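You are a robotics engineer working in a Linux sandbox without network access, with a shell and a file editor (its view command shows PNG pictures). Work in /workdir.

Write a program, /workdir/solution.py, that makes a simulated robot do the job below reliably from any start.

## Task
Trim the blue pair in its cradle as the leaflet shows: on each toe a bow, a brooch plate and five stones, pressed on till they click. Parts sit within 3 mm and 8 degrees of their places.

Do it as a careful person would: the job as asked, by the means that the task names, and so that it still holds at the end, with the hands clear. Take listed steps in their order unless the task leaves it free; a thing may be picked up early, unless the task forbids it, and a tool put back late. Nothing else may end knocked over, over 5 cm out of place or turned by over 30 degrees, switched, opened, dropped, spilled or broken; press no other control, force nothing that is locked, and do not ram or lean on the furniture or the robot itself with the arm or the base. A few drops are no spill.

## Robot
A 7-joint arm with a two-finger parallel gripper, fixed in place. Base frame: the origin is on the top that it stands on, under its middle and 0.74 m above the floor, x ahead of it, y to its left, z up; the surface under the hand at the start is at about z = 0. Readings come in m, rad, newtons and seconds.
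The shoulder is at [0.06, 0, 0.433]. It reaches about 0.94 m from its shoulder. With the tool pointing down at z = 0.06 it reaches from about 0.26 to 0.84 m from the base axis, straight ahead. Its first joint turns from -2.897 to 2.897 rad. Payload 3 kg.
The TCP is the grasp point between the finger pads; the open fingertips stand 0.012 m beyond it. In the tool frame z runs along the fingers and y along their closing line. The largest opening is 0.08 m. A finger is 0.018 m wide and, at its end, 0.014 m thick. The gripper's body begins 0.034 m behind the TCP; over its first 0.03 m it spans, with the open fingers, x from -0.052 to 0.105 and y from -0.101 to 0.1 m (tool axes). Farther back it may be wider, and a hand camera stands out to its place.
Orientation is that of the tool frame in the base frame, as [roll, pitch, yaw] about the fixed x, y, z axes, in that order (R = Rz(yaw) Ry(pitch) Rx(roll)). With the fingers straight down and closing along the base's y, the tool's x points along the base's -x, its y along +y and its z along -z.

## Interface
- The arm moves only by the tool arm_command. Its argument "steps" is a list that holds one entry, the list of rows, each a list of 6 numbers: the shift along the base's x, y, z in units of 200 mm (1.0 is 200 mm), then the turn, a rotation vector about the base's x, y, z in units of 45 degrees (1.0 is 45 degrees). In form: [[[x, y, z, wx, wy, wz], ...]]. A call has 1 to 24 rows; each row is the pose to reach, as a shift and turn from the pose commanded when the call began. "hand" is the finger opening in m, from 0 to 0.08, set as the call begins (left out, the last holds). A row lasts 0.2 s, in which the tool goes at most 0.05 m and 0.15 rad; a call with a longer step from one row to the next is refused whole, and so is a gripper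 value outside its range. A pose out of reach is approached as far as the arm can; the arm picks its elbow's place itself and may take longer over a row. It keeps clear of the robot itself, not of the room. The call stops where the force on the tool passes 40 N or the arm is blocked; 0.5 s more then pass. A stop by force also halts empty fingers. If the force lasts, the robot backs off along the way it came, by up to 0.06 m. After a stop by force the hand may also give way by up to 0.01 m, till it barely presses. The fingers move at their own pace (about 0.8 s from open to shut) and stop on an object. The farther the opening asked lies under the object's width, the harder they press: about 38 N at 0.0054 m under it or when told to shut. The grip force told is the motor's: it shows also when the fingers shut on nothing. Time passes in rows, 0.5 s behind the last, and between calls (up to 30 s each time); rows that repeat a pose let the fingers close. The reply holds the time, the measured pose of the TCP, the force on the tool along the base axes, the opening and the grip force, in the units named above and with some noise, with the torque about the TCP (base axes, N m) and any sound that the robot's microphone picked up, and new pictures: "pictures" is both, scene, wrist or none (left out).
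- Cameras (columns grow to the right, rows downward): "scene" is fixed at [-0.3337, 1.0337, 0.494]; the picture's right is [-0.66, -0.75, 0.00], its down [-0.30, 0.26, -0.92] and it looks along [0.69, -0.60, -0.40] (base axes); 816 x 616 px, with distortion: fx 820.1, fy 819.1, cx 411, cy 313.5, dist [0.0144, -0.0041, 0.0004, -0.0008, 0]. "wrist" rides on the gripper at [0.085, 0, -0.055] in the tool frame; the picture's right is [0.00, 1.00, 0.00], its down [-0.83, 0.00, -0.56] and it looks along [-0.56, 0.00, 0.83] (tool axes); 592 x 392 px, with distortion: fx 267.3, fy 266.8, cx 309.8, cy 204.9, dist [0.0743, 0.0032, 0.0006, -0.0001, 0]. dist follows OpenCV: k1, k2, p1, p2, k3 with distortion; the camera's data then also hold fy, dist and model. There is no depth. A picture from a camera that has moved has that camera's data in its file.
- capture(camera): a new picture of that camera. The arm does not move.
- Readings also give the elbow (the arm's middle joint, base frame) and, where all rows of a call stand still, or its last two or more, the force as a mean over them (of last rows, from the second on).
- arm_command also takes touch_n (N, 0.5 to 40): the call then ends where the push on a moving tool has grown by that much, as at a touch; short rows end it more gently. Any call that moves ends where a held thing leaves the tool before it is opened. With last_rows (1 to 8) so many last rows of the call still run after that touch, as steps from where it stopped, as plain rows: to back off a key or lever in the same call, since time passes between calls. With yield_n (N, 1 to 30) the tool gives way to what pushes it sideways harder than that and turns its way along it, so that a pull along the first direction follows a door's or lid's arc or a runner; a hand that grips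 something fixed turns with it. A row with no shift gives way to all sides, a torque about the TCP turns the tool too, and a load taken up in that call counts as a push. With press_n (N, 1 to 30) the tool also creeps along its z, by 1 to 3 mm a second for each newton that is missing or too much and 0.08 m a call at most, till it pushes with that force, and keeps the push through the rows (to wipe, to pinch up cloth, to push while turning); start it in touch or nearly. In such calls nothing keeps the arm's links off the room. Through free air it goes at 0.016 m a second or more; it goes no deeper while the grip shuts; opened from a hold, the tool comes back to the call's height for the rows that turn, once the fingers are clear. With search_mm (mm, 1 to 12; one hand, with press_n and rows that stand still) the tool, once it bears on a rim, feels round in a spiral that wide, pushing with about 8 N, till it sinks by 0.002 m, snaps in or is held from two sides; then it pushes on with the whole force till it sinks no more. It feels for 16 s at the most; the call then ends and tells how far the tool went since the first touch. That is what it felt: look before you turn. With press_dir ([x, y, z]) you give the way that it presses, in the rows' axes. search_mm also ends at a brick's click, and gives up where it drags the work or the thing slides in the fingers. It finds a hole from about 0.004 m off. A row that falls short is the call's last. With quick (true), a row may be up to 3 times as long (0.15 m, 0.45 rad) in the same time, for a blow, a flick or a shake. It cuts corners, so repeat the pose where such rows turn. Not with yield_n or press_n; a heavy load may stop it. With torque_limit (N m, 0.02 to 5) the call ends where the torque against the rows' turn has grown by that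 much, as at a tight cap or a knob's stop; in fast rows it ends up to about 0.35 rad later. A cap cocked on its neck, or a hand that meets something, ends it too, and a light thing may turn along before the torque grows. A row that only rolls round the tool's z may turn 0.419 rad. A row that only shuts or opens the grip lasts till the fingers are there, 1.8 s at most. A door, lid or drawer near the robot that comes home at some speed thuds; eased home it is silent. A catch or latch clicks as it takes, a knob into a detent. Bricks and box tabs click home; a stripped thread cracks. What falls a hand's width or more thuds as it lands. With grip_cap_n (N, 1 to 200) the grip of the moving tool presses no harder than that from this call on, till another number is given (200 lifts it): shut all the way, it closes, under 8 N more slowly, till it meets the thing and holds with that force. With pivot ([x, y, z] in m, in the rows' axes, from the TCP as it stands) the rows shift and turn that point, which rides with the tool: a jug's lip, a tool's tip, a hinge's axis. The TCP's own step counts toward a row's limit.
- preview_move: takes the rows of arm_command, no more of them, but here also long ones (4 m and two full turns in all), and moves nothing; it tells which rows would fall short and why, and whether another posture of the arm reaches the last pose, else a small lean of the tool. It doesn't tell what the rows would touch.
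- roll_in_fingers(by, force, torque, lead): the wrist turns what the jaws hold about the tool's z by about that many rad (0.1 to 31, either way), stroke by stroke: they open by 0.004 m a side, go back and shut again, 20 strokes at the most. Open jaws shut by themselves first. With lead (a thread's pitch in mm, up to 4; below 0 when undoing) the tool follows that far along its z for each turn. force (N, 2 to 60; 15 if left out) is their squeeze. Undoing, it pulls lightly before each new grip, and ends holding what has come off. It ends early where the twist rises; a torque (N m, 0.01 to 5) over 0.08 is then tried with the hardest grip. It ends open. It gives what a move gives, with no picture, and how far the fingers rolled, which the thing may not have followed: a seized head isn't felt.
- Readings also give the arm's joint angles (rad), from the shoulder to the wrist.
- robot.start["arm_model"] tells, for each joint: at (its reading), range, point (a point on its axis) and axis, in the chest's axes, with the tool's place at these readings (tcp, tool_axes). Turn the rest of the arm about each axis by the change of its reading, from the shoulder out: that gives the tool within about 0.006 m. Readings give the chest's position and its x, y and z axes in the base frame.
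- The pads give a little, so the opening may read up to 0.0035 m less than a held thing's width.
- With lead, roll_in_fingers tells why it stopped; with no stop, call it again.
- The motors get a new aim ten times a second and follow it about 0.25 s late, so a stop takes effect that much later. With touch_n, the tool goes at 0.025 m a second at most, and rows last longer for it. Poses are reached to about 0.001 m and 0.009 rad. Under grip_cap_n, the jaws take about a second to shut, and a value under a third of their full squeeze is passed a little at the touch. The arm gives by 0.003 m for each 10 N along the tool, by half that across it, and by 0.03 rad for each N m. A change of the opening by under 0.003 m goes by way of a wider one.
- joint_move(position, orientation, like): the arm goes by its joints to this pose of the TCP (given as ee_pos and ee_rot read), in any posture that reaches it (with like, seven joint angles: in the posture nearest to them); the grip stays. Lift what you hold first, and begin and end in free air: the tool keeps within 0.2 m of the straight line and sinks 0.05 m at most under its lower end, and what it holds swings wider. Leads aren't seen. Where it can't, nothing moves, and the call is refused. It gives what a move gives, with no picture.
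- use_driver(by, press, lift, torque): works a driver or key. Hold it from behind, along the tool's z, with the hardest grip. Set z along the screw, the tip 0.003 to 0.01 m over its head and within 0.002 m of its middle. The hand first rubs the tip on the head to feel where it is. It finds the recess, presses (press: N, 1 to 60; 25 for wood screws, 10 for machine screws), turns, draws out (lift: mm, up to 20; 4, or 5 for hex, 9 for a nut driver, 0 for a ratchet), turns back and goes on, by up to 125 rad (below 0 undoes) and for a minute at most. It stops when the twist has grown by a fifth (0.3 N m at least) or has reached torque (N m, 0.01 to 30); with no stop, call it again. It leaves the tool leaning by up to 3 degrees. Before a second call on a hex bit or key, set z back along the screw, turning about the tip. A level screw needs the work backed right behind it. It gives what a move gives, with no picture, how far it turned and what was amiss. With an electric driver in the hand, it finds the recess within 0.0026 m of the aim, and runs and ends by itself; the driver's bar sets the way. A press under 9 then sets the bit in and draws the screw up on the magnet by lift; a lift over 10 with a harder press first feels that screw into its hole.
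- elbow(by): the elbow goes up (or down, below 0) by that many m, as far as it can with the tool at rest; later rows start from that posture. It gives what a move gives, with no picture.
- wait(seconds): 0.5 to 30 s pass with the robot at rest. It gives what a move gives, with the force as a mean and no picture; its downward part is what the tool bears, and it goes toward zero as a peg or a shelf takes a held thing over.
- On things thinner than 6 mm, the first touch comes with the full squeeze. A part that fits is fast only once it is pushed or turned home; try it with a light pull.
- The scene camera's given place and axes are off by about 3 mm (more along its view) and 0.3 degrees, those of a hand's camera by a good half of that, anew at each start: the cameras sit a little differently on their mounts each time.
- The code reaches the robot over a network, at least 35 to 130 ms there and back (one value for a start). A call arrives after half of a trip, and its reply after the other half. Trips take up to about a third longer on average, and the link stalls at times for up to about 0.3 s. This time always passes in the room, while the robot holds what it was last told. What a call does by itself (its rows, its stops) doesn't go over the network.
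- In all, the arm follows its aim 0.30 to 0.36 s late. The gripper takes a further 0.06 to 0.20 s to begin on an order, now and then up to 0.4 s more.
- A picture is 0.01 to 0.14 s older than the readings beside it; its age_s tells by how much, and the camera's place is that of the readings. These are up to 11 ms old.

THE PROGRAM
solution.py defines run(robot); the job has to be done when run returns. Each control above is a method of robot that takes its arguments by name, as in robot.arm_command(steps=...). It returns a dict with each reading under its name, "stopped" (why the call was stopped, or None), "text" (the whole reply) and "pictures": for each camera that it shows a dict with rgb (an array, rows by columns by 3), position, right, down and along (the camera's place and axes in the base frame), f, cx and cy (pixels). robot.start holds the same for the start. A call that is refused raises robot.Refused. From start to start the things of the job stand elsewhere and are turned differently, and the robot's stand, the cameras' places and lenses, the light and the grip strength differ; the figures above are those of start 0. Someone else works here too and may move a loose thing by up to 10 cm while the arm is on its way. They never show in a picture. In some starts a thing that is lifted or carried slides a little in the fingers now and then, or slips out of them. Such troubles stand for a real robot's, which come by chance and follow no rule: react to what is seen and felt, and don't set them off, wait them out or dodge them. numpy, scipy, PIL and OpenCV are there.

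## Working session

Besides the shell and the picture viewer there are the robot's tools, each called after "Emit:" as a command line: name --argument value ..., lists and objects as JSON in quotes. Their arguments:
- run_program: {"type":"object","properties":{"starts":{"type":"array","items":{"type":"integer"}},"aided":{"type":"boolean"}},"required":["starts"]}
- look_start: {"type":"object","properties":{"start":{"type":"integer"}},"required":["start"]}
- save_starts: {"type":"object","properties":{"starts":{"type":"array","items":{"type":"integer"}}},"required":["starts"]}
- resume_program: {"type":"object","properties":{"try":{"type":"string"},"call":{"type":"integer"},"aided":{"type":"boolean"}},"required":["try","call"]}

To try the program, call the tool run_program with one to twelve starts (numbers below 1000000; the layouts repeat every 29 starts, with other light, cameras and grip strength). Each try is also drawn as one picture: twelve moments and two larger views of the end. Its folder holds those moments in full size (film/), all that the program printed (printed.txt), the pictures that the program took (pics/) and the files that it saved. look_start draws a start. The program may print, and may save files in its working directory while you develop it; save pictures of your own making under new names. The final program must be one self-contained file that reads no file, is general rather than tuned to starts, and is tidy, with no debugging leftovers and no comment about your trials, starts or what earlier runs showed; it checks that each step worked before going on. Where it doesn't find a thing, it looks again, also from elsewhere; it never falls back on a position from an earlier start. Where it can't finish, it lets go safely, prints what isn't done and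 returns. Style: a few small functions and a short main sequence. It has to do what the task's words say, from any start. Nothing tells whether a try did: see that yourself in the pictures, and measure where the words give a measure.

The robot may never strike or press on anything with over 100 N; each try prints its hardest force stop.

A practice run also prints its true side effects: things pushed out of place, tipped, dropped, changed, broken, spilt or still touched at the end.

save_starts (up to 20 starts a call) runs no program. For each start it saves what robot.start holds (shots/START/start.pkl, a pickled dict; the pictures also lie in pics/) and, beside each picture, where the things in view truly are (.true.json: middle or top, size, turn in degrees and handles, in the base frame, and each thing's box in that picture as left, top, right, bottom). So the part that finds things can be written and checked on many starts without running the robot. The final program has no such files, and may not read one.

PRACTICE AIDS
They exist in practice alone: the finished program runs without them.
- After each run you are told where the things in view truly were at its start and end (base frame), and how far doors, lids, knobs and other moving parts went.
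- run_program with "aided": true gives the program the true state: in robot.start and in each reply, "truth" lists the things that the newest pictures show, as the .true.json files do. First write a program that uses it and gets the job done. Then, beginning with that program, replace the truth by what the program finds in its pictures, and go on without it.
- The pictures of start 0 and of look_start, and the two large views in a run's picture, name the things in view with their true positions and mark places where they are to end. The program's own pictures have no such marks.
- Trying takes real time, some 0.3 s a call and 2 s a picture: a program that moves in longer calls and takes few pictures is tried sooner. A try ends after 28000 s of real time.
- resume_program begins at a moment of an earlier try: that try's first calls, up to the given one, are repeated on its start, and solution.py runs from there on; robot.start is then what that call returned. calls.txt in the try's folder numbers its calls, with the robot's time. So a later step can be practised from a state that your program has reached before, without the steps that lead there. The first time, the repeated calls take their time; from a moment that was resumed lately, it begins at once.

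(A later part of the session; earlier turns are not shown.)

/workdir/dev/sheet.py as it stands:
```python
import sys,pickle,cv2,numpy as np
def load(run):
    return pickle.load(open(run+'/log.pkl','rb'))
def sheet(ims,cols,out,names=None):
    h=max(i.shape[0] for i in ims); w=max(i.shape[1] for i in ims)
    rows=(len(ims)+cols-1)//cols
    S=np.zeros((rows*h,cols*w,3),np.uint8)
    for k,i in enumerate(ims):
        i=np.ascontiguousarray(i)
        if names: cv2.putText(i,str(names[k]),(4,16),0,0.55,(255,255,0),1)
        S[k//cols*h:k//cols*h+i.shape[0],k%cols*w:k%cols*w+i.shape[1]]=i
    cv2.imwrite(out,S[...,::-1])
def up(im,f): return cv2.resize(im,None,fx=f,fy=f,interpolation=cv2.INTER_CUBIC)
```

```bash
cd /workdir && cat dev/log.py dev/lib.py
```

```text
# ---- dev logging
import pickle as _pk, sys as _sys, time as _time, functools as _ft
_out = None; _tap = None
def _say(*a):
    _out.write(f"[{len(_tap.log)-1} {_tap.log[-1][2].get('t', 0):.0f}] " + ' '.join(str(x) for x in a) + '\n'); _out.flush()
def _six(p): return np.round(np.r_[p[:3, 3], angles(p)], 1).tolist()
class _Tap:
    def __init__(s, robot):
        s._r = robot; s.start = robot.start; s.Refused = robot.Refused; s.log = [('start', {}, s._slim(robot.start))]; s.n = 0
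    @staticmethod
    def _slim(r):
        r = dict(r); P = r.get('pictures') or {}
        r['pictures'] = {k: dict(p, rgb=cv2.imencode('.png', p['rgb'])[1]) for k, p in P.items()}
        if 'truth' in r: r['text'] = '\n'.join(l for l in r['text'].split('\n') if not l.startswith('truth'))
        return r
    def __getattr__(s, name):
        def call(**kw):
            r = getattr(s._r, name)(**kw); s.log.append((name, kw, s._slim(r)))
            if name == 'arm_command':
                x = [l[:110] for l in r['text'].split('\n') if l.startswith(('heard', 'the tool went', 'out of reach'))]
                if r['stopped'] or x or 'press_n' in kw: _say('    .', (r['stopped'] or '')[:70], x, 'z', round(1000 * r['ee_pos'][2], 1), 'F', r['wrist_force'], 'w', r['grip_width'])
            elif name == 'preview_move' and 'fall short' in r['text']: _say('    preview', r['text'][:100].replace('\n', ' '))
            elif name == 'joint_move': _say('    joint_move', s.log[-2][2].get('joint angles'), r['joint angles'])
            return r
        return call
def _trace(name, show):
    f = globals()[name]
    @_ft.wraps(f)
    def g(*a, **k):
        t = _time.process_time()
        try: r = f(*a, **k)
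        except Setback as e:
            if not getattr(e, 'said', 0): _say('SETBACK in', name, e); e.said = 1
            raise
        m = show(r, *a, **k)
        if m is not None: _say(name, m, f'({_time.process_time()-t:.0f}s)' if _time.process_time() - t > 2 else '')
        return r
    globals()[name] = g
def _things(b, *a): return '; '.join(f'{t.kind.name[:5]} {np.round(t.place[:3,3]).astype(int).tolist()} {heading(t.place):.0f} s{t.score:.2f}' for t in b.things[1:] if t.parent is None and t.score > 0.36)
_depth = [0]
_fit = fit
def fit(shape, place, views, slack, *a, **k):
    r = _fit(shape, place, views, slack, *a, **k); who = _sys._getframe(1).f_code.co_name
    _tap.log[-1][1].setdefault('fits', []).append((who, shape.astype(np.float32), place, r[0], r[1], views[-1].eye))
    if who not in ('sightings', 'examine_small'): _say('   fit', who, _six(inv(place) @ r[0]), f'q{r[1]:.2f}')
    return r
_trace('take_stock', lambda r, b, v: _things(b))
_trace('calibrate', lambda r, b: _six(b.arm.mount))
_trace('sightings', lambda r, *a: [(t.kind.name[:5], np.round(t.middle, 1).tolist(), round(tilt(t.place)), round(float(t.score), 2)) for t in r])
_trace('locate', lambda r, b, k: (k.name, _six(r.place)))
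_trace('pick', lambda r, b, p, s: (_six(inv(p.local)), 'w', round(b.arm.width, 1), 'polar', np.round(b.arm.polar(b.arm.place)).tolist(), 'grip', b.arm.reply['grip_force']))
_trace('set_down', lambda r, b: _six(b.arm.place))
_trace('seat', lambda r, b, h, s: (_six(h.place @ s), 'hand', _six(b.arm.place), 'twist', round(b.arm.wrist)))
_trace('do_step', lambda r, b, s, a: 'DONE ' + s.name)
_trace('explore', lambda r, b, a: 'DONE'); _trace('recover', lambda r, b: ''); _trace('survey', lambda r, b, **k: None)
_run = run
def run(robot):
    global _out, _tap
    _out = open('out.txt', 'w'); _tap = _Tap(robot)
    globals()['print'] = lambda *a: _say('PRINT', *a) if str(a[0]).startswith('Setback') else _sys.stdout.write(' '.join(map(str, a)) + '\n')
    try: _run(_tap)
    finally:
        _pk.dump(_tap.log, open('tap.pkl', 'wb')); print('cpu', round(_time.process_time()), 'calls', len(_tap.log))
import sys,glob,pickle,json,time
sys.path.insert(0,'/workdir/dev')
from sheet import sheet,up,load
exec(''.join(open(f).read() for f in sorted(glob.glob('/workdir/src/[a-z]_*.py'))))
np.set_printoptions(precision=1,suppress=True,linewidth=200)
def six(p): return np.r_[p[:3,3],angles(p)]
def draw(view,items,f=1,gain=1.0):
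    im=np.ascontiguousarray(np.clip(up(view.rgb,f)*gain,0,255).astype(np.uint8))
    for shape,place in items:
        eye = apply(inv(place), view.eye[:3, 3])
        points = silhouette(shape, eye)
        for u in (view.project(apply(place,points))+0.5)*f-0.5:
            if abs(u).max()<5000: cv2.circle(im,(int(u[0]*16),int(u[1]*16)),16,(0,255,255),-1,cv2.LINE_AA,4)
    return im
def table_frame(i):
    T=json.load(open(f'/workdir/shots/{i%29}/pics/000_scene.true.json'))['things']
    b=[1000*np.array(t['centre']) for t in T if 'bow' in t['name']]; p=[1000*np.array(t['centre']) for t in T if 'plate' in t['name']]
    u=p[1]-b[0]; a=45*round(np.degrees(np.arctan2(u[1],u[0]))/45); F=pose(yaw=a)
    o=inv(F)@np.r_[b[0],1]; return F@pose(0,50*round((o[1]-580)/50)),T
class Rec:
    def __init__(s,run):
        s.log=pickle.load(open(f'/workdir/runs/{run}/tap.pkl','rb')); s.start=s.full(s.log[0][2]); s.arm=Arm(s); s.truth=s.start.get('truth')
    def full(s,r):
        r=dict(r); r['pictures']={k:dict(p,rgb=cv2.imdecode(p['rgb'],1)) for k,p in r['pictures'].items()}; return r
    def view(s,k):
        r=s.full(s.log[k][2]); s.arm.note(r); v=View(r['pictures']['wrist'],s.arm.place@s.arm.mount); v.hand=s.arm.place; v.k=k; v.kw=s.log[k][1]; return v
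    def tagged(s,t): return [s.view(k) for k,l in enumerate(s.log) if l[1].get('tag')==t]
    def shots(s): return [k for k,l in enumerate(s.log) if k and 'wrist' in l[2]['pictures']]
R10=['010_start%d'%i for i in (30,32,42,44,54,57,55,37)]
def truths(T):
    out=[]
    for t in T:
        c = 1000*np.array(t['centre']); z = 1000*t['foot_top_z'][0]
        if 'cradle' in t['name']: out.append(Thing(CRADLE, pose(c[0], c[1], 9, t['yaw']+90)))
        elif 'shoe' in t['name']: out.append(Thing(LEFT_SHOE if 'left' in t['name'] else RIGHT_SHOE, pose(c[0], c[1], z, t['yaw']-90) @ pose(-56)))
        elif 'bow' in t['name']: out.append(Thing(BOW, pose(c[0], c[1], z, t['yaw']+90)))
        elif 'plate' in t['name']: out.append(Thing(PLATE, pose(c[0], c[1], z, t['yaw'])))
        else: out.append(Thing(PINK_STONE if 'pink' in t['name'] else GREEN_STONE, pose(c[0], c[1], z)))
    return out
def err(kind,P,TT):
    t=min((t for t in TT if t.kind is kind),key=lambda t:apart(t.place,P)); e=six(inv(t.place)@P); e[3]=wrapped(e[3],-kind.symmetry/2)%kind.symmetry if 0 else (e[3]+kind.symmetry/2)%kind.symmetry-kind.symmetry/2; return e
def calib(r,verbose=False):
    TT=truths(r.truth); c=[t for t in TT if t.kind is CRADLE][0]
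    vs=r.tagged('cradle'); m0=r.arm.mount
    P,q=fit(CRADLE.shape,c.place@pose(2,-2,0,0.5),vs,(5,5,1,2),6,mount_slack=(3,3,3,0.3,0.3,0.3))
    P,q=fit(CRADLE.shape,P,vs,(5,5,1,2),2,mount_slack=(3,3,3,0.3,0.3,0.3))
    r.arm.mount=inv(vs[-1].hand)@vs[-1].eye
    if verbose: print('calib',six(inv(m0)@r.arm.mount).round(2).tolist(),'cradle err',err(CRADLE,P,TT).round(2).tolist(),round(q,2))
    return TT
def crop(v,items,at,half=45,f=4,gain=1.3):
    im=draw(v,items,f,gain); u=(v.project(np.asarray(at)[None])[0]*f).astype(int)
    im=cv2.copyMakeBorder(im,*(half*f,)*4,cv2.BORDER_CONSTANT); u=np.clip(u,0,np.array(v.rgb.shape[1::-1])*f-1)
    return im[u[1]:u[1]+2*half*f,u[0]:u[0]+2*half*f]
def show(run,ks=None,f=1,cols=3,out='v/a.png',box=None,gain=1.0):
    r=Rec(run); ims=[]; names=[]
    for k in (ks if ks is not None else r.shots()):
        v=r.view(k); fits=r.log[k][1].get('fits',[])
        if fits: v.eye=fits[-1][5]
        im=draw(v,[(x[1].astype(float),x[3]) for x in fits if x[4]>0.55 or x[0]!='sightings'],f,gain)
        if box: im=im[int(box[1]*f):int(box[3]*f),int(box[0]*f):int(box[2]*f)]
        ims.append(im); names.append(k)
    sheet(ims,cols,out,names)
```

```bash
cd /workdir && for s in 29 30; do echo == $s; cut -c1-330 runs/015_start$s/out.txt; done
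```

```text
== 29
[3 4]    fit find [-1.2, 1.2, 0.0, -0.2, 0.0, 0.0] q0.64
[9 10]    fit find [-0.6, 4.4, 0.0, 0.1, 0.0, 0.0] q0.72
[9 10]    fit find [4.7, -0.5, 0.0, -0.1, 0.0, 0.0] q0.68
[9 10]    fit find [1.8, 0.6, 0.0, 0.0, 0.0, 0.0] q0.95
[9 10]    fit take_stock [0.0, 0.4, 0.0, 0.0, 0.0, 0.0] q0.71
[9 10]    fit take_stock [-0.2, 0.6, 0.0, -0.0, 0.0, 0.0] q0.79
[9 10]    fit find [1.8, 0.2, 0.0, 0.0, 0.0, 0.0] q0.95
[9 10] take_stock mat [345, 322, 0] 0 s1.00; leafl [545, 538, 0] 0 s1.00; cradl [375, 318, 9] 0 s1.00; right [409, 136, 9] -10 s0.97; left  [472, -92, 9] 171 s0.75; rack [338, 676, 9] 179 s0.57; bow [230, 679, 21] 175 s0.98; bow [296, 679, 21] 5 s0.97; brooc [374, 679, 21] 5 s0.78; brooc [446, 679, 21] 85 s0.77; centr [459, 564,
[15 41]    fit calibrate [-0.6, 2.0, -0.0, 0.1, 0.0, 0.0] q0.71
[15 41]    fit calibrate [0.1, -0.0, -0.0, -0.0, 0.0, 0.0] q0.71
[15 41] calibrate [-85.4, 0.9, 55.5, 90.1, -0.1, 145.9] 
[22 51]    fit take_stock [-2.1, 3.4, 0.0, -0.0, 0.0, 0.0] q0.70
[22 51]    fit take_stock [-2.1, 1.4, 0.0, 0.0, 0.0, 0.0] q0.76
[22 51]    fit find [1.9, -0.6, 0.0, 0.0, 0.0, 0.0] q0.93
[22 51] take_stock mat [343, 325, 0] 0 s1.00; leafl [543, 539, 0] 0 s1.00; cradl [375, 320, 9] 0 s1.00; right [407, 139, 9] -10 s0.97; left  [470, -88, 9] 171 s0.77; rack [336, 679, 9] 179 s0.58; bow [228, 682, 21] 175 s0.97; bow [294, 682, 21] 5 s0.96; brooc [369, 682, 21] 5 s0.78; brooc [444, 682, 21] 5 s0.76; centr [459, 568,
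[22 51] explore DONE (35s)
[28 77]    fit measure_shoe [0.0, -2.8, 1.5, 0.4, 0.4, -0.4] q0.78
[28 77]    fit measure_shoe [0.0, -0.1, -0.2, 0.0, 0.0, -0.1] q0.79
[28 77] locate ('left shoe', [470.1, -88.6, 10.3, 171.0, 0.4, -0.5]) (2s)
[36 87] pick ([85.1, -4.1, 32.8, -0.0, 0.1, -0.2], 'w', 49.9, 'polar', [-12.0, 334.0, 66.0, 183.0, 1.0, -0.0], 'grip', 44.5) 
[39 97]    fit check_load [0.7, -1.2, 1.5, -0.4, -0.6, -1.8] q0.70
[39 97]    fit check_host [0.6, -0.5, 0.0, 0.1, 0.0, 0.0] q0.88
[42 102]     . stopped in row 3: the force on the tool passed its limit at 40 N (the  [] z 61.5 F [1.1, 0.8, 0.4] w 0.0497
[42 102] SETBACK in seat the arm was stopped: stopped in row 3: the force on the tool passed its limit at 40 N (the readings are from after the stop); the commanded pose is now the measured one
[42 102] PRINT Setback: the arm was stopped: stopped in row 3: the force on the tool passed its limit at 40 N (the readings are from after the stop); the commanded pose is now the measured one
[46 109]     joint_move [0.445, -0.14, 0.208, 2.517, 0.044, 0.768, -0.817] [0.642, -0.136, 0.01, 2.517, 0.003, 0.766, -0.787]
[46 109] recover  
[48 113]    fit check_load [-0.3, -0.3, -0.6, -0.3, 0.5, -0.6] q0.82
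[48 113]    fit check_host [0.0, 1.5, 0.0, 0.1, 0.0, 0.0] q0.79
[51 118]     . stopped in row 3: the force on the tool passed its limit at 40 N (the  [] z 61.7 F [1.5, -1.6, 0.3] w 0.0497
[51 118] SETBACK in seat the arm was stopped: stopped in row 3: the force on the tool passed its limit at 40 N (the readings are from after the stop); the commanded pose is now the measured one
[51 118] PRINT Setback: the arm was stopped: stopped in row 3: the force on the tool passed its limit at 40 N (the readings are from after the stop); the commanded pose is now the measured one
[55 126]     joint_move [0.314, -0.15, 0.346, 2.519, 0.077, 0.766, -0.84] [0.637, -0.141, 0.021, 2.52, 0.009, 0.763, -0.787]
[55 126] recover  
[59 137]     . stopped in row 10: the force on the tool changed by as much as was ask [] z 43.4 F [-0.3, -0.1, -1.9] w 0.0497
[62 142] set_down [394.1, -98.6, 82.5, 0.2, 0.1, 0.0] (4s)
[68 152]    fit take_stock [0.8, -0.6, 0.0, 0.0, 0.0, 0.0] q0.67
[68 152]    fit take_stock [1.0, 0.3, 0.0, 0.1, 0.0, 0.0] q0.77
[68 152]    fit find [1.6, 0.0, 0.0, -0.1, 0.0, 0.0] q0.96
[68 152] take_stock mat [344, 325, 0] 0 s1.00; leafl [544, 540, 0] 0 s1.00; cradl [375, 321, 9] 0 s1.00; right [407, 139, 9] -10 s0.98; left  [309, -92, 9] -2 s0.63; rack [337, 679, 9] 179 s0.58; bow [229, 681, 21] 175 s0.96; bow [295, 681, 21] 5 s0.96; brooc [448, 682, 21] 85 s0.77; brooc [370, 682, 21] 5 s0.76; centr [460, 567
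[74 178]    fit measure_shoe [1.0, 0.1, 0.4, -0.5, -0.0, -0.9] q0.75
[74 178]    fit measure_shoe [0.0, -0.1, -0.1, -0.0, -0.0, -0.1] q0.74
[74 178] locate ('left shoe', [310.0, -95.5, 9.3, -0.5, -0.0, -1.1]) (2s)
[79 188] pick ([85.7, -3.6, 32.0, 0.1, -0.1, 0.1], 'w', 49.1, 'polar', [-16.0, 350.0, 66.0, 16.0, 0.0, -1.0], 'grip', 44.7) 
[82 198]    fit check_load [-0.4, -0.9, 1.4, -0.9, 0.3, -1.7] q0.74
[82 198]    fit check_host [-0.1, -0.3, 0.0, -0.1, 0.0, 0.0] q0.83
[86 205]     . stopped in row 2: the force on the tool changed by as much as was aske [] z 60.4 F [1.3, -0.2, -2.5] w 0.0491
[88 207] SETBACK in seat the left shoe did not go home
[88 207] PRINT Setback: the left shoe did not go home
[93 215]     joint_move [0.684, -0.14, -0.035, 2.515, 0.002, 0.77, -0.787] [0.684, -0.141, -0.035, 2.517, 0.002, 0.768, -0.787]
[93 215] recover  
[95 219]    fit check_load [0.0, -0.2, 0.2, -0.1, 0.3, -0.4] q0.84
[95 219]    fit check_host [0.6, 0.3, 0.0, -0.0, 0.0, 0.0] q0.79
[98 226]     . stopped in row 12: the force on the tool changed by as much as was ask [] z 62.3 F [-0.6, -0.3, -2.0] w 0.049
[99 228] SETBACK in seat the left shoe did not go home
[99 228] PRINT Setback: the left shoe did not go home
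[103 235]     joint_move [0.351, -0.148, 0.307, 2.525, 0.065, 0.754, -0.829] [0.641, -0.141, 0.014, 2.525, 0.002, 0.752, -0.78]
[103 235] recover  
[107 248]     . stopped in row 9: the force on the tool changed by as much as was aske [] z 42.1 F [0.6, -0.3, -1.7] w 0.049
[110 252] set_down [386.5, 16.2, 82.0, -29.9, -1.1, -0.1] (5s)
[116 262]    fit take_stock [-0.7, 0.3, 0.0, 0.0, 0.0, 0.0] q0.68
[116 262]    fit take_stock [-0.5, -0.1, 0.0, 0.1, 0.0, 0.0] q0.76
[116 262]    fit find [1.7, -0.1, 0.0, -0.1, 0.0, 0.0] q0.95
[116 262] take_stock mat [343, 325, 0] 0 s1.00; leafl [544, 540, 0] 0 s1.00; cradl [376, 321, 9] 0 s1.00; right [407, 139, 9] -10 s0.97; left  [314, 64, 9] -31 s0.87; rack [336, 679, 9] 179 s0.59; bow [228, 685, 21] 175 s0.97; bow [294, 682, 21] 5 s0.97; brooc [447, 685, 21] 85 s0.78; brooc [369, 682, 21] 5 s0.76; centr [459, 56
[122 284]    fit measure_shoe [-0.7, 0.5, 2.2, -0.1, 0.7, -0.3] q0.82
[122 284]    fit measure_shoe [0.0, -0.1, -0.1, -0.0, -0.0, -0.1] q0.82
[122 284] locate ('left shoe', [313.8, 64.5, 11.1, -30.7, 0.7, -0.4]) 
[130 295] pick ([86.1, -3.6, 31.5, 0.2, 0.2, -0.2], 'w', 49.6, 'polar', [3.0, 328.0, 67.0, -34.0, 1.0, -1.0], 'grip', 44.8) 
[133 305]    fit check_load [0.7, -0.8, 1.0, -0.8, -0.5, -1.9] q0.68
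[133 305]    fit check_host [-0.5, -0.2, 0.0, -0.0, 0.0, 0.0] q0.83
[138 313]     . stopped in row 2: the force on the tool changed by as much as was aske [] z 59.9 F [0.8, -0.2, -0.5] w 0.0493
[143 319] seat ([315.0, 262.9, 27.0, 0.3, 0.0, 0.0], 'hand', [400.5, 261.3, 59.6, 1.3, 1.0, 2.1], 'twist', -24) (4s)
[148 326]    fit measure_shoe [-1.1, -1.3, 1.3, 0.2, 0.2, -0.5] q0.79
[148 326]    fit measure_shoe [0.0, -0.0, -0.1, -0.0, -0.0, -0.0] q0.79
[148 326] do_step DONE left shoe (31s)
[152 332]    fit measure_shoe [-0.1, -2.8, 2.3, 0.8, 3.7, -0.7] q0.76
[152 332]    fit measure_shoe [-0.1, -0.1, 0.0, 0.0, 0.1, -0.1] q0.76
[152 332] locate ('right shoe', [406.7, 139.3, 11.4, -11.6, 3.8, -0.8]) 
[158 342] pick ([85.6, 3.1, 32.8, -0.2, 0.2, 0.1], 'w', 49.5, 'polar', [16.0, 450.0, 63.0, -28.0, 4.0, -1.0], 'grip', 44.8) 
[160 349]    fit check_load [1.0, 1.3, 1.5, 0.6, -1.0, 0.9] q0.63
[160 349]    fit check_host [0.7, -1.5, 0.0, 0.3, 0.0, 0.0] q0.44
[165 357]     . stopped in row 2: the force on the tool changed by as much as was aske [] z 60.0 F [1.0, 2.7, -2.7] w 0.0495
[169 362] seat ([314.9, 376.2, 27.0, 0.6, 0.0, 0.0], 'hand', [400.1, 380.7, 60.0, -0.3, 0.8, -0.6], 'twist', -46) (3s)
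[174 369]    fit measure_shoe [-0.8, -0.2, 0.9, 0.3, 0.2, 0.1] q0.76
[174 369]    fit measure_shoe [0.0, 0.1, -0.1, -0.0, -0.0, 0.1] q0.77
[174 369] do_step DONE right shoe (5s)
[176 373] sightings [('bow', [230.0, 679.4, 24.0], 0, 1.66)] 
[176 373] locate ('bow', [230.0, 679.4, 21.0, 179.9, 0.0, 0.0]) 
[183 384] pick ([0.6, -0.2, 14.0, -89.9, 0.0, 0.2], 'w', 14.5, 'polar', [76.0, 700.0, 59.0, 14.0, 0.0, 0.0], 'grip', 44.8) 
[185 390]    fit check_load [-0.4, 0.8, 1.9, 0.3, -0.0, 0.1] q0.76
[185 390]    fit check_host [-0.8, 1.4, 0.0, 1.5, 0.0, 0.0] q0.71
[192 405]     . stopped in row 2: the force on the tool changed by as much as was aske [] z 85.8 F [-0.2, 0.1, 0.6] w 0.0145
[195 408] seat ([314.3, 264.7, 73.2, 2.2, 0.2, -0.5], 'hand', [314.5, 264.3, 85.7, -88.0, -0.3, -0.1], 'twist', -96) (5s)
[196 411]    fit verify [0.5, -0.1, 0.0, 0.0, 0.0, 0.0] q0.82
[196 411] do_step DONE bow on the left shoe (6s)
[198 417] sightings [('bow', [298.0, 679.1, 24.0], 0, 1.73)] 
[198 417] locate ('bow', [298.0, 679.1, 21.0, -0.0, 0.0, 0.0]) 
[204 428] pick ([-0.1, 0.3, 13.6, 90.1, -0.3, 0.0], 'w', 14.7, 'polar', [71.0, 719.0, 59.0, 19.0, -0.0, 0.0], 'grip', 44.7) 
[206 434]    fit check_load [-0.2, 0.3, 1.8, 0.2, 0.1, 0.2] q0.76
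[206 434]    fit check_host [0.3, 0.4, -0.0, 0.4, 0.0, 0.0] q0.64
[206 434] SETBACK in seat the hand finds no room to seat the bow
[206 434] PRINT Setback: the hand finds no room to seat the bow
[210 439]     joint_move [0.789, -0.152, 0.251, 2.519, 0.045, 0.773, -0.81] [0.983, -0.147, 0.056, 2.519, 0.003, 0.773, -0.778]
[210 439] recover  
[213 448]     . stopped in row 9: the force on the tool changed by as much as was aske [] z 22.6 F [-0.3, 0.4, 0.9] w 0.0147
[216 452] set_down [204.0, 465.0, 62.2, 90.0, -0.1, 0.0] (3s)
[218 454] sightings [('bow', [203.6, 465.8, 12.0], 0, 1.62)] 
[218 454] locate ('bow', [203.6, 465.8, 9.0, -179.9, 0.0, 0.0]) 
[224 461] pick ([0.0, -0.1, 13.7, -89.6, 0.1, 0.0], 'w', 14.7, 'polar', [73.0, 488.0, 46.0, 18.0, 0.0, 0.0], 'grip', 44.9) 
[226 465]    fit check_load [-2.4, 0.2, 1.7, 0.2, 0.2, 0.1] q0.70
[226 465]    fit check_host [-0.2, -0.3, 0.0, 0.2, 0.0, 0.0] q0.66
[226 465] SETBACK in seat the hand finds no room to seat the bow
[226 465] PRINT Setback: the hand finds no room to seat the bow
[230 470]     joint_move [0.894, -0.141, 0.145, 2.51, 0.026, 0.78, -0.805] [0.981, -0.14, 0.056, 2.51, 0.009, 0.778, -0.792]
[230 470] recover  
[233 481]     . stopped in row 10: the force on the tool changed by as much as was ask [] z 22.9 F [0.9, 0.0, -0.2] w 0.0146
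[236 485] set_down [484.5, 116.9, 63.1, 89.8, 0.1, -0.2] (3s)
[242 493]    fit take_stock [-1.7, 0.6, 0.0, 0.1, 0.0, 0.0] q0.71
[242 493]    fit take_stock [-0.6, 0.1, 0.0, -0.1, 0.0, 0.0] q0.73
[242 493]    fit find [1.1, -0.3, 0.0, 0.1, 0.0, 0.0] q0.69
[242 493] take_stock mat [343, 325, 0] 0 s1.00; leafl [543, 540, 0] 0 s1.00; cradl [376, 319, 9] 1 s1.00; rack [336, 679, 9] 179 s0.69; bow [481, 118, 9] 175 s0.95; brooc [444, 682, 21] 5 s0.79; brooc [369, 682, 21] 5 s0.76; centr [459, 567, 9] -0 s1.61; centr [94, 634, 0] -0 s1.54; pink  [199, 763, 9] -0 s1.62; pink  [230, 755,
[244 511] sightings [('bow', [484.9, 113.3, 12.0], 0, 1.61)] 
[244 511] locate ('bow', [484.9, 113.3, 9.0, -179.5, 0.0, 0.0]) 
[250 522] pick ([0.3, 0.0, 14.1, -90.1, -0.1, -0.0], 'w', 15.0, 'polar', [15.0, 439.0, 48.0, 76.0, -0.0, -0.0], 'grip', 45.6) 
[252 529]    fit check_load [0.2, 0.6, 1.7, 0.2, 0.2, 0.1] q0.72
[252 529]    fit check_host [0.0, 0.1, 0.0, -0.0, 0.0, -0.0] q0.65
[255 533]     . stopped in row 3: the force on the tool passed its limit at 40 N (the  [] z 97.4 F [0.9, -0.5, -0.6] w 0.015
[255 533] SETBACK in seat the arm was stopped: stopped in row 3: the force on the tool passed its limit at 40 N (the readings are from after the stop); the commanded pose is now the measured one
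[255 533] PRINT Setback: the arm was stopped: stopped in row 3: the force on the tool passed its limit at 40 N (the readings are from after the stop); the commanded pose is now the measured one
[259 539]     joint_move [0.686, -0.145, 0.295, 2.517, 0.056, 0.763, -0.827] [0.939, -0.136, 0.04, 2.515, 0.003, 0.761, -0.789]
[259 539] recover  
[261 542]    fit check_load [-0.3, 0.0, 1.5, 0.0, 2.7, -0.0] q0.67
[261 542]    fit check_host [-0.3, 0.9, 0.0, -0.3, 0.0, 0.0] q0.65
[261 542] SETBACK in seat the hand finds no room to seat the bow
[261 542] PRINT Setback: the hand finds no room to seat the bow
[265 547]     joint_move [0.944, -0.134, 0.091, 2.517, 0.023, 0.761, -0.799] [0.946, -0.134, 0.091, 2.517, 0.023, 0.761, -0.799]
[265 547] recover  
[269 556]     . stopped in row 10: the force on the tool changed by as much as was ask [] z 21.7 F [-0.6, 0.8, 0.3] w 0.015
[272 560] set_down [204.1, 464.0, 62.3, 90.1, -3.2, -0.1] (2s)
[278 567]    fit take_stock [-1.4, 0.5, 0.0, 0.0, 0.0, 0.0] q0.70
[278 567]    fit take_stock [0.6, 0.1, 0.0, 0.1, 0.0, 0.0] q0.74
[278 567]    fit find [1.1, -0.6, 0.0, 0.0, 0.0, 0.0] q0.69
[278 567] take_stock mat [343, 325, 0] 0 s1.00; leafl [544, 540, 0] 0 s1.00; cradl [376, 319, 9] 1 s1.00; rack [337, 679, 9] 179 s0.69; bow [205, 463, 9] 175 s0.99; brooc [448, 682, 21] 85 s0.79; brooc [370, 682, 21] 5 s0.77; centr [460, 568, 9] -0 s1.66; centr [95, 635, 0] -0 s1.54; pink  [200, 764, 9] -0 s1.66; pink  [228, 754
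[280 587] sightings [('bow', [204.9, 464.6, 12.0], 0, 1.56)] 
[280 587] locate ('bow', [204.9, 464.6, 9.0, 179.9, 0.0, 0.0]) 
[285 596] pick ([-0.7, 0.7, 14.2, -89.7, 0.0, -0.2], 'w', 14.9, 'polar', [73.0, 486.0, 48.0, 18.0, 0.0, -0.0], 'grip', 44.9) 
[287 601]    fit check_load [-0.7, -0.5, 1.8, 0.5, 0.1, -0.0] q0.71
[287 601]    fit check_host [-0.0, -0.2, 0.0, -0.2, 0.0, -0.0] q0.68
[292 607]     . stopped in row 2: the force on the tool changed by as much as was aske [] z 85.9 F [-2.2, -2.9, 2.5] w 0.0149
[295 611] seat ([314.0, 376.8, 72.8, 1.0, 0.2, 0.2], 'hand', [314.7, 377.0, 85.9, 90.5, -0.2, -0.0], 'twist', 22) 
[296 613]    fit verify [0.2, -0.3, 0.0, -0.2, 0.0, 0.0] q0.91
[296 613] do_step DONE bow on the right shoe (21s)
[298 619] sightings [('brooc', [372.9, 680.6, 23.6], 0, 1.86)] 
[298 619] locate ('brooch plate', [372.9, 680.6, 21.0, 90.2, 0.0, 0.0]) 
[304 629] pick ([0.1, 0.2, 9.9, 89.9, 0.0, 0.1], 'w', 36.8, 'polar', [65.0, 749.0, 56.0, 115.0, 0.0, 0.0], 'grip', 44.7) 
[306 635]    fit check_load [0.8, 0.1, 1.0, 0.1, 0.2, -0.3] q0.88
[306 635]    fit check_host [-0.3, -1.0, 0.0, -0.2, 0.0, 0.0] q0.85
[311 641]     . stopped in row 3: the force on the tool changed by as much as was aske [] z 87.4 F [-0.3, 0.0, 0.0] w 0.0368
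[314 645] seat ([314.5, 263.7, 79.2, 2.1, 0.2, -0.5], 'hand', [315.2, 263.5, 87.4, 91.9, 0.4, 0.7], 'twist', 30) (2s)
[315 647]    fit verify [0.7, -0.6, 0.0, 0.1, 0.0, -0.0] q0.96
[315 647] do_step DONE brooch plate on the left shoe (5s)
[317 654] sightings [('brooc', [446.3, 680.4, 23.6], 0, 1.74)] 
[317 654] locate ('brooch plate', [446.3, 680.4, 21.0, -0.1, 0.0, 0.0]) 
[325 663] pick ([0.4, 0.5, 10.7, -179.9, 8.4, 0.0], 'w', 36.6, 'polar', [60.0, 784.0, 56.0, 120.0, 8.0, 0.0], 'grip', 45.4) 
[329 673]    fit check_load [-1.6, -0.3, 0.9, 0.2, 0.0, -0.0] q0.88
[329 673]    fit check_host [-0.1, -0.8, 0.0, -0.1, 0.0, -0.0] q0.76
[335 679]     . stopped in row 2: the force on the tool changed by as much as was aske [] z 96.3 F [-0.9, -1.8, 6.3] w 0.0368
[336 684]     . stopped in row 3: it sank and bears again, or is held from two sides;  ['the tool went since the first touch: [-0.0009, -0.0034, -0.0079]'] z 88.1 F [-0.3, -0.7, 1.9] w 0.0368
[339 687] seat ([313.9, 377.9, 78.8, -179.3, -0.2, -0.2], 'hand', [314.8, 378.2, 88.0, 90.5, 6.5, 0.2], 'twist', 14) (5s)
[340 689]    fit verify [1.1, 0.9, -0.0, 0.2, 0.0, 0.0] q0.94
[340 689] do_step DONE brooch plate on the right shoe (7s)
[342 693] sightings [('pink ', [281.4, 462.5, 14.5], 0, 2.0)] 
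[342 693] locate ('pink stone', [281.4, 462.5, 9.0, 0.0, 0.0, 0.0]) 
== 30
[3 3]    fit find [-2.9, -1.5, 0.0, -1.1, 0.0, 0.0] q0.89
[9 9]    fit find [-2.4, 3.8, 0.0, -0.1, 0.0, 0.0] q0.68
[9 9]    fit find [4.4, -0.7, 0.0, -0.1, 0.0, 0.0] q0.68
[9 9]    fit find [-0.6, 1.6, 0.0, 0.3, 0.0, 0.0] q0.95
[9 9]    fit take_stock [0.0, 0.0, 0.0, 0.0, 0.0, 0.0] q0.68
[9 9]    fit take_stock [0.1, -0.0, 0.0, 0.0, 0.0, 0.0] q0.75
[9 9]    fit find [-0.6, 1.6, 0.0, 0.3, 0.0, 0.0] q0.95
[9 9] take_stock mat [341, 224, 0] -0 s1.00; leafl [542, 439, 0] -0 s1.00; cradl [338, 278, 9] 177 s1.00; right [575, 22, 9] 172 s0.87; left  [410, -154, 9] -164 s0.79; rack [336, 578, 9] -0 s0.62; bow [294, 581, 21] 4 s0.98; bow [228, 581, 21] 175 s0.97; brooc [444, 581, 21] 84 s0.79; brooc [369, 581, 21] 5 s0.78; centr [157, 6
[15 39]    fit calibrate [-3.1, 0.3, -0.0, -0.0, 0.0, 0.0] q0.71
[15 39]    fit calibrate [0.0, 0.0, -0.0, -0.0, 0.0, 0.0] q0.71
[15 39] calibrate [-82.9, -0.8, 55.8, 90.0, -0.1, 145.7] 
[22 50]    fit take_stock [3.2, -1.0, 0.0, -0.0, 0.0, 0.0] q0.70
[22 50]    fit take_stock [3.5, -1.0, 0.0, 0.0, 0.0, 0.0] q0.79
[22 50]    fit find [-0.7, 1.9, 0.0, 0.3, 0.0, 0.0] q0.95
[22 50] take_stock mat [344, 223, 0] -0 s1.00; leafl [546, 438, 0] -0 s1.00; cradl [341, 278, 9] 176 s1.00; right [578, 21, 9] 172 s0.86; left  [412, -155, 9] -164 s0.79; rack [339, 577, 9] -0 s0.61; bow [297, 580, 21] 4 s0.97; bow [231, 580, 21] 175 s0.96; brooc [447, 580, 21] 84 s0.79; brooc [375, 580, 21] 5 s0.76; centr [160,
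[22 50] explore DONE (35s)
[28 74]    fit measure_shoe [-0.5, -2.1, 4.1, 0.2, 1.6, 0.5] q0.76
[28 74]    fit measure_shoe [-0.0, -0.1, 0.1, -0.0, 0.0, -0.1] q0.76
[28 74] locate ('left shoe', [416.9, -157.9, 13.1, -166.2, 1.6, 0.4]) 
[36 86] pick ([85.6, -3.0, 31.6, 0.4, -0.0, 0.1], 'w', 49.6, 'polar', [-33.0, 323.0, 68.0, -133.0, 2.0, 1.0], 'grip', 24.6) 
[37 0]     preview would fall short: row 6, 7, 8, 9, 10, 11, 12, 13, 14, 15, 16, 17 (row 6: joint 5, 6 at its end (1 is
[40 102]     joint_move [-0.328, -0.145, -0.246, 2.519, -0.054, 0.768, -0.738] [-0.536, -0.14, -0.037, 2.519, -0.012, 0.768, -0.77]
[42 112]    fit check_load [-1.3, -0.4, -2.7, -0.6, 2.7, 0.2] q0.62
[42 112]    fit check_host [1.1, 0.2, 0.0, -0.0, 0.0, 0.0] q0.57
[45 118]     . stopped in row 13: the force on the tool changed by as much as was ask [] z 63.9 F [0.5, 0.0, -1.8] w 0.0496
[46 120] SETBACK in seat the left shoe did not go home
[46 120] PRINT Setback: the left shoe did not go home
[50 128]     joint_move [0.206, -0.192, 0.721, 2.519, 0.187, 0.773, -0.923] [0.935, -0.147, -0.012, 2.522, -0.002, 0.763, -0.785]
[50 128] recover  
[52 132]    fit check_load [0.9, 0.5, -2.0, -0.6, 1.2, -0.4] q0.65
[52 132]    fit check_host [-0.5, -0.5, 0.0, 0.3, 0.0, 0.0] q0.66
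[58 140]     . stopped in row 3: the force on the tool changed by as much as was aske [] z 62.4 F [0.2, -0.4, -1.1] w 0.0496
[61 144] seat ([404.0, 332.0, 27.0, 176.7, 0.0, 0.0], 'hand', [318.3, 340.4, 62.5, 178.0, -4.0, 0.4], 'twist', 129) 
[66 150]    fit measure_shoe [-2.0, 0.2, 0.5, -0.5, -0.0, -0.1] q0.72
[66 150]    fit measure_shoe [-0.0, -0.1, -0.2, 0.0, -0.0, -0.0] q0.76
[66 150] do_step DONE left shoe (2s)
[70 157]    fit measure_shoe [2.8, 0.7, -4.9, 0.9, -2.0, 2.8] q0.79
[70 157]    fit measure_shoe [0.0, 0.2, -0.2, 0.1, -0.1, 0.3] q0.80
[70 157] locate ('right shoe', [577.9, 20.5, 3.8, 173.0, -2.2, 3.1]) 
[78 168] pick ([86.1, 3.9, 31.9, 0.1, 0.1, -0.2], 'w', 50.1, 'polar', [4.0, 434.0, 64.0, 169.0, -2.0, 3.0], 'grip', 24.2) 
[82 173]    fit check_load [-0.2, 0.5, 0.1, 0.1, 0.6, -0.1] q0.65
[82 173]    fit check_host [-0.1, -0.4, 0.0, -0.4, 0.0, 0.0] q0.47
[88 182]     . stopped in row 1: the force on the tool changed by as much as was aske [] z 59.3 F [1.2, -0.4, -1.5] w 0.0495
[91 186] seat ([397.1, 217.2, 27.0, 176.3, 0.0, 0.0], 'hand', [311.1, 220.2, 59.1, 176.0, -0.5, -0.4], 'twist', 128) (4s)
[97 192]    fit measure_shoe [-0.8, 1.3, 1.0, 0.3, 0.1, 0.3] q0.72
[97 192]    fit measure_shoe [0.1, 0.1, -0.2, 0.1, -0.1, 0.2] q0.71
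[97 192] do_step DONE right shoe (7s)
[99 200] sightings [('bow', [229.8, 580.8, 24.0], 0, 1.61)] 
[99 200] locate ('bow', [229.8, 580.8, 21.0, -0.5, 0.0, 0.0]) (2s)
[105 212] pick ([0.0, -0.1, 13.8, 89.9, 0.0, -0.0], 'w', 15.0, 'polar', [74.0, 605.0, 60.0, 16.0, 0.0, -0.0], 'grip', 24.9) 
[107 218]    fit check_load [-2.3, -0.2, 1.8, -0.2, 0.1, 0.0] q0.71
[107 218]    fit check_host [0.6, -0.2, 0.0, -0.4, 0.0, 0.0] q0.66
[107 218] SETBACK in seat the hand finds no room to seat the bow
[107 218] PRINT Setback: the hand finds no room to seat the bow
[111 224]     joint_move [1.1, -0.145, -0.269, 2.52, -0.059, 0.763, -0.747] [0.857, -0.141, -0.024, 2.52, -0.009, 0.763, -0.784]
[111 224] recover  
[114 234]     . stopped in row 9: the force on the tool changed by as much as was aske [] z 22.9 F [-0.2, -0.2, 0.6] w 0.015
[117 239] set_down [483.7, 84.7, 61.8, 89.9, 0.0, 0.1] (4s)
[119 241] sightings [] 
[119 241] SETBACK in locate no bow was found
[119 241] PRINT Setback: no bow was found
[123 247]     joint_move [0.452, -0.148, -0.152, 2.524, -0.037, 0.757, -0.75] [0.325, -0.145, -0.024, 2.524, -0.009, 0.757, -0.775]
[123 247] recover  
[129 253]    fit take_stock [-0.5, -0.1, 0.0, -0.1, 0.0, 0.0] q0.68
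[129 253]    fit take_stock [0.6, -0.5, 0.0, -0.1, 0.0, 0.0] q0.79
[129 253]    fit find [-0.6, 2.0, 0.0, 0.4, 0.0, 0.0] q0.75
[129 253] take_stock mat [345, 223, 0] -0 s1.00; leafl [546, 437, 0] -0 s1.00; cradl [340, 278, 9] 176 s1.00; rack [340, 580, 9] 178 s0.66; bow [298, 580, 21] 175 s0.98; bow [505, -207, 9] 175 s0.74; brooc [448, 580, 21] 84 s0.81; brooc [373, 580, 21] 5 s0.78; centr [161, 619, 9] -0 s1.85; centr [457, 359, 27] -0 s0.36; centr [1
[132 276] sightings [] 
[132 276] SETBACK in locate no bow was found
[132 276] PRINT Setback: no bow was found
[136 283]     joint_move [-0.421, -0.143, -0.066, 2.527, -0.003, 0.756, -0.782] [-0.421, -0.141, -0.066, 2.525, -0.003, 0.756, -0.778]
[136 283] recover  
[155 312]    fit take_stock [-0.6, 1.0, 0.0, 0.0, 0.0, 0.0] q0.50
[155 312]    fit take_stock [0.6, 4.5, 0.0, 0.2, 0.0, 0.0] q0.46
[155 312]    fit find [3.1, -1.2, 0.0, -1.6, 0.0, 0.0] q0.69
[155 312] take_stock mat [345, 224, 0] -0 s1.00; leafl [547, 442, 0] -0 s1.00; cradl [340, 278, 9] 176 s1.00; rack [340, 578, 9] -0 s0.71; bow [298, 581, 21] 175 s0.99; bow [439, 377, 27] 83 s0.75; brooc [373, 581, 21] 5 s0.94; brooc [448, 581, 21] 5 s0.94; centr [161, 616, 9] -0 s1.98; centr [128, 415, 0] -0 s1.15; pink  [268, 
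[157 345] sightings [] 
[157 345] SETBACK in locate no bow was found
[157 345] PRINT Setback: no bow was found
[161 353]     joint_move [-0.056, -0.209, 0.805, 2.52, 0.218, 0.777, -0.944] [0.712, -0.147, 0.031, 2.52, 0.007, 0.768, -0.784]
[161 353] recover  
[167 360]    fit take_stock [-0.4, -1.1, 0.0, -0.1, 0.0, 0.0] q0.73
[167 360]    fit take_stock [-1.6, -4.2, 0.0, -0.1, 0.0, 0.0] q0.79
[167 360]    fit find [-0.4, -2.0, 0.0, -1.6, 0.0, 0.0] q0.77
[167 360] take_stock mat [344, 223, 0] -0 s1.00; leafl [545, 438, 0] -0 s1.00; cradl [340, 278, 9] 176 s1.00; rack [339, 577, 9] -0 s0.67; bow [297, 580, 21] 4 s0.97; bow [502, -177, 9] 175 s0.61; brooc [447, 580, 21] 5 s0.78; brooc [372, 580, 21] 5 s0.77; centr [160, 618, 9] -0 s1.84; centr [456, 359, 27] -0 s0.36; centr [127, 
[169 377] sightings [('bow', [298.2, 579.4, 24.0], 0, 1.69)] 
[169 377] locate ('bow', [298.2, 579.4, 21.0, 179.6, 0.0, 0.0]) 
[176 387] pick ([-0.2, 0.3, 13.2, -89.9, 0.3, -0.3], 'w', 15.3, 'polar', [68.0, 626.0, 59.0, 22.0, 0.0, -0.0], 'grip', 24.9) 
[178 393]    fit check_load [-0.7, -0.4, 1.8, -0.1, -0.2, 0.0] q0.78
[178 393]    fit check_host [0.1, 0.1, 0.0, 0.3, 0.0, 0.0] q0.65
[178 393] SETBACK in seat the hand finds no room to seat the bow
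[178 393] PRINT Setback: the hand finds no room to seat the bow
[182 399]     joint_move [0.197, -0.182, 0.641, 2.522, 0.157, 0.768, -0.892] [0.827, -0.15, 0.007, 2.527, 0.002, 0.761, -0.778]
[182 399] recover  
[185 408]     . stopped in row 6: the force on the tool changed by as much as was aske [] z 28.3 F [0.2, 0.8, 0.1] w 0.0153
[188 412] set_down [483.5, 84.2, 68.4, 89.8, 0.0, -0.0] (3s)
[190 414] sightings [] 
[190 414] SETBACK in locate no bow was found
[190 414] PRINT Setback: no bow was found
[194 420]     joint_move [0.421, -0.148, -0.119, 2.527, -0.028, 0.752, -0.764] [0.316, -0.147, -0.012, 2.527, -0.005, 0.752, -0.784]
[194 420] recover  
```

```bash
cd /workdir && for s in 36 33; do echo == $s; cut -c1-260 runs/015_start$s/out.txt | head -70; done
```

```text
== 36
[3 3]    fit find [-3.7, 7.2, 0.0, -0.4, 0.0, 0.0] q0.79
[9 8]    fit find [-1.3, -4.8, 0.0, -0.0, 0.0, 0.0] q0.72
[9 8]    fit find [0.8, 2.7, 0.0, -0.2, 0.0, 0.0] q0.68
[9 8]    fit find [-1.6, 1.4, 0.0, -0.0, 0.0, 0.0] q0.96
[9 8]    fit take_stock [0.0, -0.0, 0.0, -0.0, 0.0, 0.0] q0.72
[9 8]    fit take_stock [0.4, -7.4, 0.0, 0.1, 0.0, 0.0] q0.76
[9 8]    fit find [-1.6, 1.4, 0.0, -0.0, 0.0, 0.0] q0.96
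[9 8] take_stock mat [340, 212, 0] 0 s1.00; leafl [541, 435, 0] -0 s1.00; cradl [370, 217, 9] -0 s1.00; right [307, -4, 9] 0 s0.93; left  [307, -118, 9] -0 s0.70; rack [334, 578, 9] 179 s0.58; bow [226, 581, 21] 175 s0.96; bow [292, 581, 21] 5 s0.95; brooc [37
[16 37]    fit calibrate [4.9, 2.7, 0.0, -0.0, 0.0, 0.0] q0.71
[16 37]    fit calibrate [0.1, 0.0, 0.0, 0.0, 0.0, 0.0] q0.71
[16 37] calibrate [-83.4, 1.8, 53.9, 90.1, 0.1, 145.8] 
[23 47]    fit take_stock [3.7, 3.3, 0.0, 0.1, 0.0, 0.0] q0.68
[23 47]    fit take_stock [2.3, 2.4, 0.0, 0.2, 0.0, 0.0] q0.76
[23 47]    fit find [1.9, 0.3, 0.0, -0.0, 0.0, 0.0] q0.93
[23 47] take_stock mat [343, 215, 0] 0 s1.00; leafl [543, 437, 0] 0 s1.00; cradl [375, 220, 9] 0 s1.00; right [311, -1, 9] 0 s0.93; left  [311, -115, 9] -0 s0.68; rack [337, 578, 9] 179 s0.60; bow [229, 581, 21] 175 s0.97; bow [295, 581, 21] 5 s0.97; brooc [44
[23 47] explore DONE (35s)
[29 71]    fit measure_shoe [0.8, -0.6, 0.5, 0.2, 0.2, -0.8] q0.79
[29 71]    fit measure_shoe [0.0, -0.1, -0.1, -0.0, -0.0, -0.1] q0.79
[29 71] locate ('left shoe', [311.7, -115.6, 9.4, -0.2, 0.1, -0.9]) 
[36 80] pick ([86.2, -2.9, 31.9, -0.0, -0.0, -0.1], 'w', 49.6, 'polar', [-19.0, 358.0, 67.0, 19.0, 0.0, -1.0], 'grip', 24.2) 
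[39 90]    fit check_load [0.7, -0.3, 3.2, -1.0, -1.3, -1.7] q0.59
[39 90]    fit check_host [0.4, -0.3, 0.0, 0.2, 0.0, 0.0] q0.78
[44 99]     . stopped in row 2: the force on the tool changed by as much as was aske [] z 58.7 F [2.9, 1.4, -3.1] w 0.0497
[45 100] SETBACK in seat the left shoe did not go home
[45 100] PRINT Setback: the left shoe did not go home
[49 107] PRINT Setback: it found no way there; nothing moved
[52 111] PRINT Setback: it found no way there; nothing moved
[55 115] PRINT Setback: it found no way there; nothing moved
[58 118] PRINT Setback: it found no way there; nothing moved
[61 122] PRINT Setback: it found no way there; nothing moved
== 33
[3 4]    fit find [-0.5, 1.8, 0.0, 0.0, 0.0, 0.0] q0.74
[9 9]    fit find [-0.5, -8.5, 0.0, -0.0, 0.0, 0.0] q0.66
[9 9]    fit find [4.0, -2.8, 0.0, -0.0, 0.0, 0.0] q0.68
[9 9]    fit find [0.1, 1.2, 0.0, 0.2, 0.0, 0.0] q0.96
[9 9]    fit take_stock [0.0, -0.0, 0.0, 0.0, 0.0, 0.0] q0.66
[9 9]    fit take_stock [0.1, -0.0, 0.0, 0.0, 0.0, 0.0] q0.72
[9 9]    fit find [0.2, 1.2, 0.0, 0.2, 0.0, 0.0] q0.97
[9 9] take_stock mat [210, -344, 0] -90 s1.00; leafl [435, -545, 0] -90 s1.00; cradl [198, -371, 9] 7 s1.00; right [-6, -311, 9] -90 s0.92; left  [-120, -311, 9] -90 s0.77; rack [576, -339, 9] -90 s0.62; bow [579, -297, 21] 85 s0.97; bow [579, -228, 21] 85 s0.
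[15 39]    fit calibrate [3.9, -1.3, 0.0, 0.1, 0.0, 0.0] q0.70
[15 39]    fit calibrate [0.1, 0.0, -0.0, 0.0, 0.0, 0.0] q0.69
[15 39] calibrate [-83.1, 2.8, 54.9, 90.0, -0.1, 146.0] 
[22 50]    fit take_stock [0.5, 5.4, 0.0, -0.0, 0.0, 0.0] q0.66
[22 50]    fit take_stock [0.2, 2.6, 0.0, -0.0, 0.0, 0.0] q0.76
[22 50]    fit find [-1.8, 1.5, 0.0, 0.2, 0.0, 0.0] q0.95
[22 50] take_stock mat [215, -345, 0] -90 s1.00; leafl [437, -545, 0] -90 s1.00; cradl [202, -372, 9] 7 s1.00; right [-1, -312, 9] -90 s0.93; left  [-115, -311, 9] -91 s0.78; rack [578, -339, 9] -90 s0.62; bow [581, -297, 21] -85 s0.97; bow [581, -228, 21] -85
[22 50] explore DONE (35s)
[26 71]    fit measure_shoe [0.4, -0.0, 0.7, 0.3, 0.1, -0.2] q0.78
[26 71]    fit measure_shoe [0.0, -0.1, -0.2, -0.0, -0.0, -0.2] q0.80
[26 71] locate ('left shoe', [-114.9, -311.9, 9.5, -90.2, 0.1, -0.4]) 
[33 80] pick ([86.9, -3.3, 32.1, 0.3, -0.3, -0.1], 'w', 49.7, 'polar', [-114.0, 436.0, 67.0, 24.0, -0.0, -0.0], 'grip', 25.4) 
[35 89]    fit check_load [0.6, 0.4, 1.7, -0.4, -0.6, 0.1] q0.62
[35 89]    fit check_host [0.8, -0.2, 0.0, -0.2, 0.0, 0.0] q0.69
[40 98]     . stopped in row 2: the force on the tool changed by as much as was aske [] z 61.2 F [3.1, 0.3, -0.4] w 0.0493
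[42 101] SETBACK in seat the left shoe did not go home
[42 101] PRINT Setback: the left shoe did not go home
[46 108]     joint_move [-2.234, -0.265, 1.059, 2.501, 0.319, 0.806, -1.023] [-1.157, -0.134, -0.023, 2.512, -0.012, 0.77, -0.777]
[46 108] recover  
[48 113]    fit check_load [-0.4, -0.7, -1.7, -0.3, 0.8, -1.2] q0.71
[48 113]    fit check_host [-0.0, -0.8, 0.0, 0.1, 0.0, 0.0] q0.67
[53 122]     . stopped in row 2: the force on the tool changed by as much as was aske [] z 61.3 F [0.3, -0.4, -3.1] w 0.0493
[56 126] seat ([150.2, -437.7, 27.0, 7.4, 0.0, 0.0], 'hand', [236.4, -429.0, 61.3, 8.3, -0.5, 1.3], 'twist', 80) (4s)
[61 133]    fit measure_shoe [-0.4, 0.1, 0.5, 0.2, 0.0, 0.2] q0.80
[61 133]    fit measure_shoe [-0.0, 0.0, -0.0, -0.0, 0.0, 0.0] q0.78
[61 133] SETBACK in do_step the left shoe does not sit in its place
[61 133] PRINT Setback: the left shoe does not sit in its place
[65 138]     joint_move [-1.204, -0.143, -0.117, 2.522, -0.026, 0.759, -0.764] [-1.293, -0.143, -0.028, 2.522, -0.007, 0.761, -0.778]
[65 138] recover  
[71 144]    fit take_stock [-0.5, 0.3, 0.0, 0.0, 0.0, 0.0] q0.66
[71 144]    fit take_stock [-0.7, 0.4, 0.0, 0.1, 0.0, 0.0] q0.75
[71 144]    fit find [1.7, 0.8, 0.0, 0.1, 0.0, 0.0] q0.82
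[71 144] take_stock mat [216, -344, 0] -90 s1.00; leafl [438, -544, 0] -90 s1.00; cradl [203, -373, 9] 7 s1.00; right [0, -311, 9] -90 s0.93; left  [612, -267, 9] 178 s0.49; rack [579, -339, 9] -90 s0.63; bow [-205, -503, 9] 89 s0.77; bow [122, -488, 27] -81 s
[78 174]    fit measure_shoe [-3.3, -4.8, 4.9, 1.7, -1.7, 0.6] q0.17
[78 174]    fit measure_shoe [-0.2, 0.0, 0.9, 0.3, -0.2, -0.1] q0.17
[78 174] SETBACK in locate no left shoe was found
[78 174] PRINT Setback: no left shoe was found
[82 183]     joint_move [-0.707, -0.152, 0.232, 2.522, 0.047, 0.768, -0.815] [-0.499, -0.147, 0.026, 2.522, 0.002, 0.768, -0.782]
[82 183] recover  
[102 213]    fit take_stock [0.9, 0.4, 0.0, 0.0, 0.0, 0.0] q0.52
[102 213]    fit take_stock [1.9, 4.8, 0.0, -0.0, 0.0, 0.0] q0.49
[102 213]    fit find [1.6, 0.5, 0.0, 0.2, 0.0, 0.0] q0.77
[102 213] take_stock mat [216, -345, 0] -90 s1.00; leafl [443, -546, 0] -90 s1.00; cradl [203, -373, 9] 7 s1.00; right [0, -312, 9] -88 s0.73; left  [279, -534, 9] 74 s0.47; rack [579, -342, 9] -90 s0.65; bow [582, -297, 21] 85 s0.99; bow [582, -228, 21] 85 s0
[106 250]    fit measure_shoe [-2.4, -0.2, 2.0, 0.2, 2.5, -0.4] q0.08
[106 250]    fit measure_shoe [0.1, -0.2, -0.7, 0.1, 0.3, -0.7] q0.07
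[106 250] SETBACK in locate no left shoe was found
[106 250] PRINT Setback: no left shoe was found
[110 258]     joint_move [-1.248, -0.14, 0.093, 2.517, 0.021, 0.763, -0.796] [-1.134, -0.138, -0.023, 2.515, -0.003, 0.764, -0.78]
[110 258] recover  
[116 264]    fit take_stock [-0.6, -1.2, 0.0, -0.1, 0.0, 0.0] q0.67
[116 264]    fit take_stock [-1.2, -4.7, 0.0, 0.0, 0.0, 0.0] q0.76
[116 264]    fit find [2.1, 0.8, 0.0, 0.1, 0.0, 0.0] q0.82
[116 264] take_stock mat [215, -345, 0] -90 s1.00; leafl [438, -545, 0] -90 s1.00; cradl [203, -373, 9] 7 s1.00; right [-1, -311, 9] -90 s0.93; rack [578, -339, 9] -90 s0.62; bow [581, -297, 21] 85 s0.98; bow [581, -228, 21] -85 s0.95; brooc [581, -447, 21] -8
[120 288]    fit measure_shoe [0.4, 3.6, 2.2, -3.9, -1.2, 2.3] q0.16
[120 288]    fit measure_shoe [0.1, 0.9, 0.5, -1.0, -0.3, 1.0] q0.15
[127 307]    fit measure_shoe [-4.2, 5.5, 3.9, 0.2, -0.9, -1.6] q0.18
[127 307]    fit measure_shoe [-0.2, -0.0, 0.6, -0.0, -0.0, -0.2] q0.18
[133 311]    fit measure_shoe [-3.7, -3.1, 5.6, 1.2, -1.9, 0.1] q0.17
[133 311]    fit measure_shoe [-0.1, 0.2, 0.7, 0.1, -0.2, -0.4] q0.17
[138 329]    fit measure_shoe [0.0, 2.9, 1.1, -4.6, -0.2, 1.9] q0.15
[138 329]    fit measure_shoe [0.0, 0.6, 0.4, -0.4, -0.2, 0.8] q0.16
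[138 329] SETBACK in locate no left shoe was found
```

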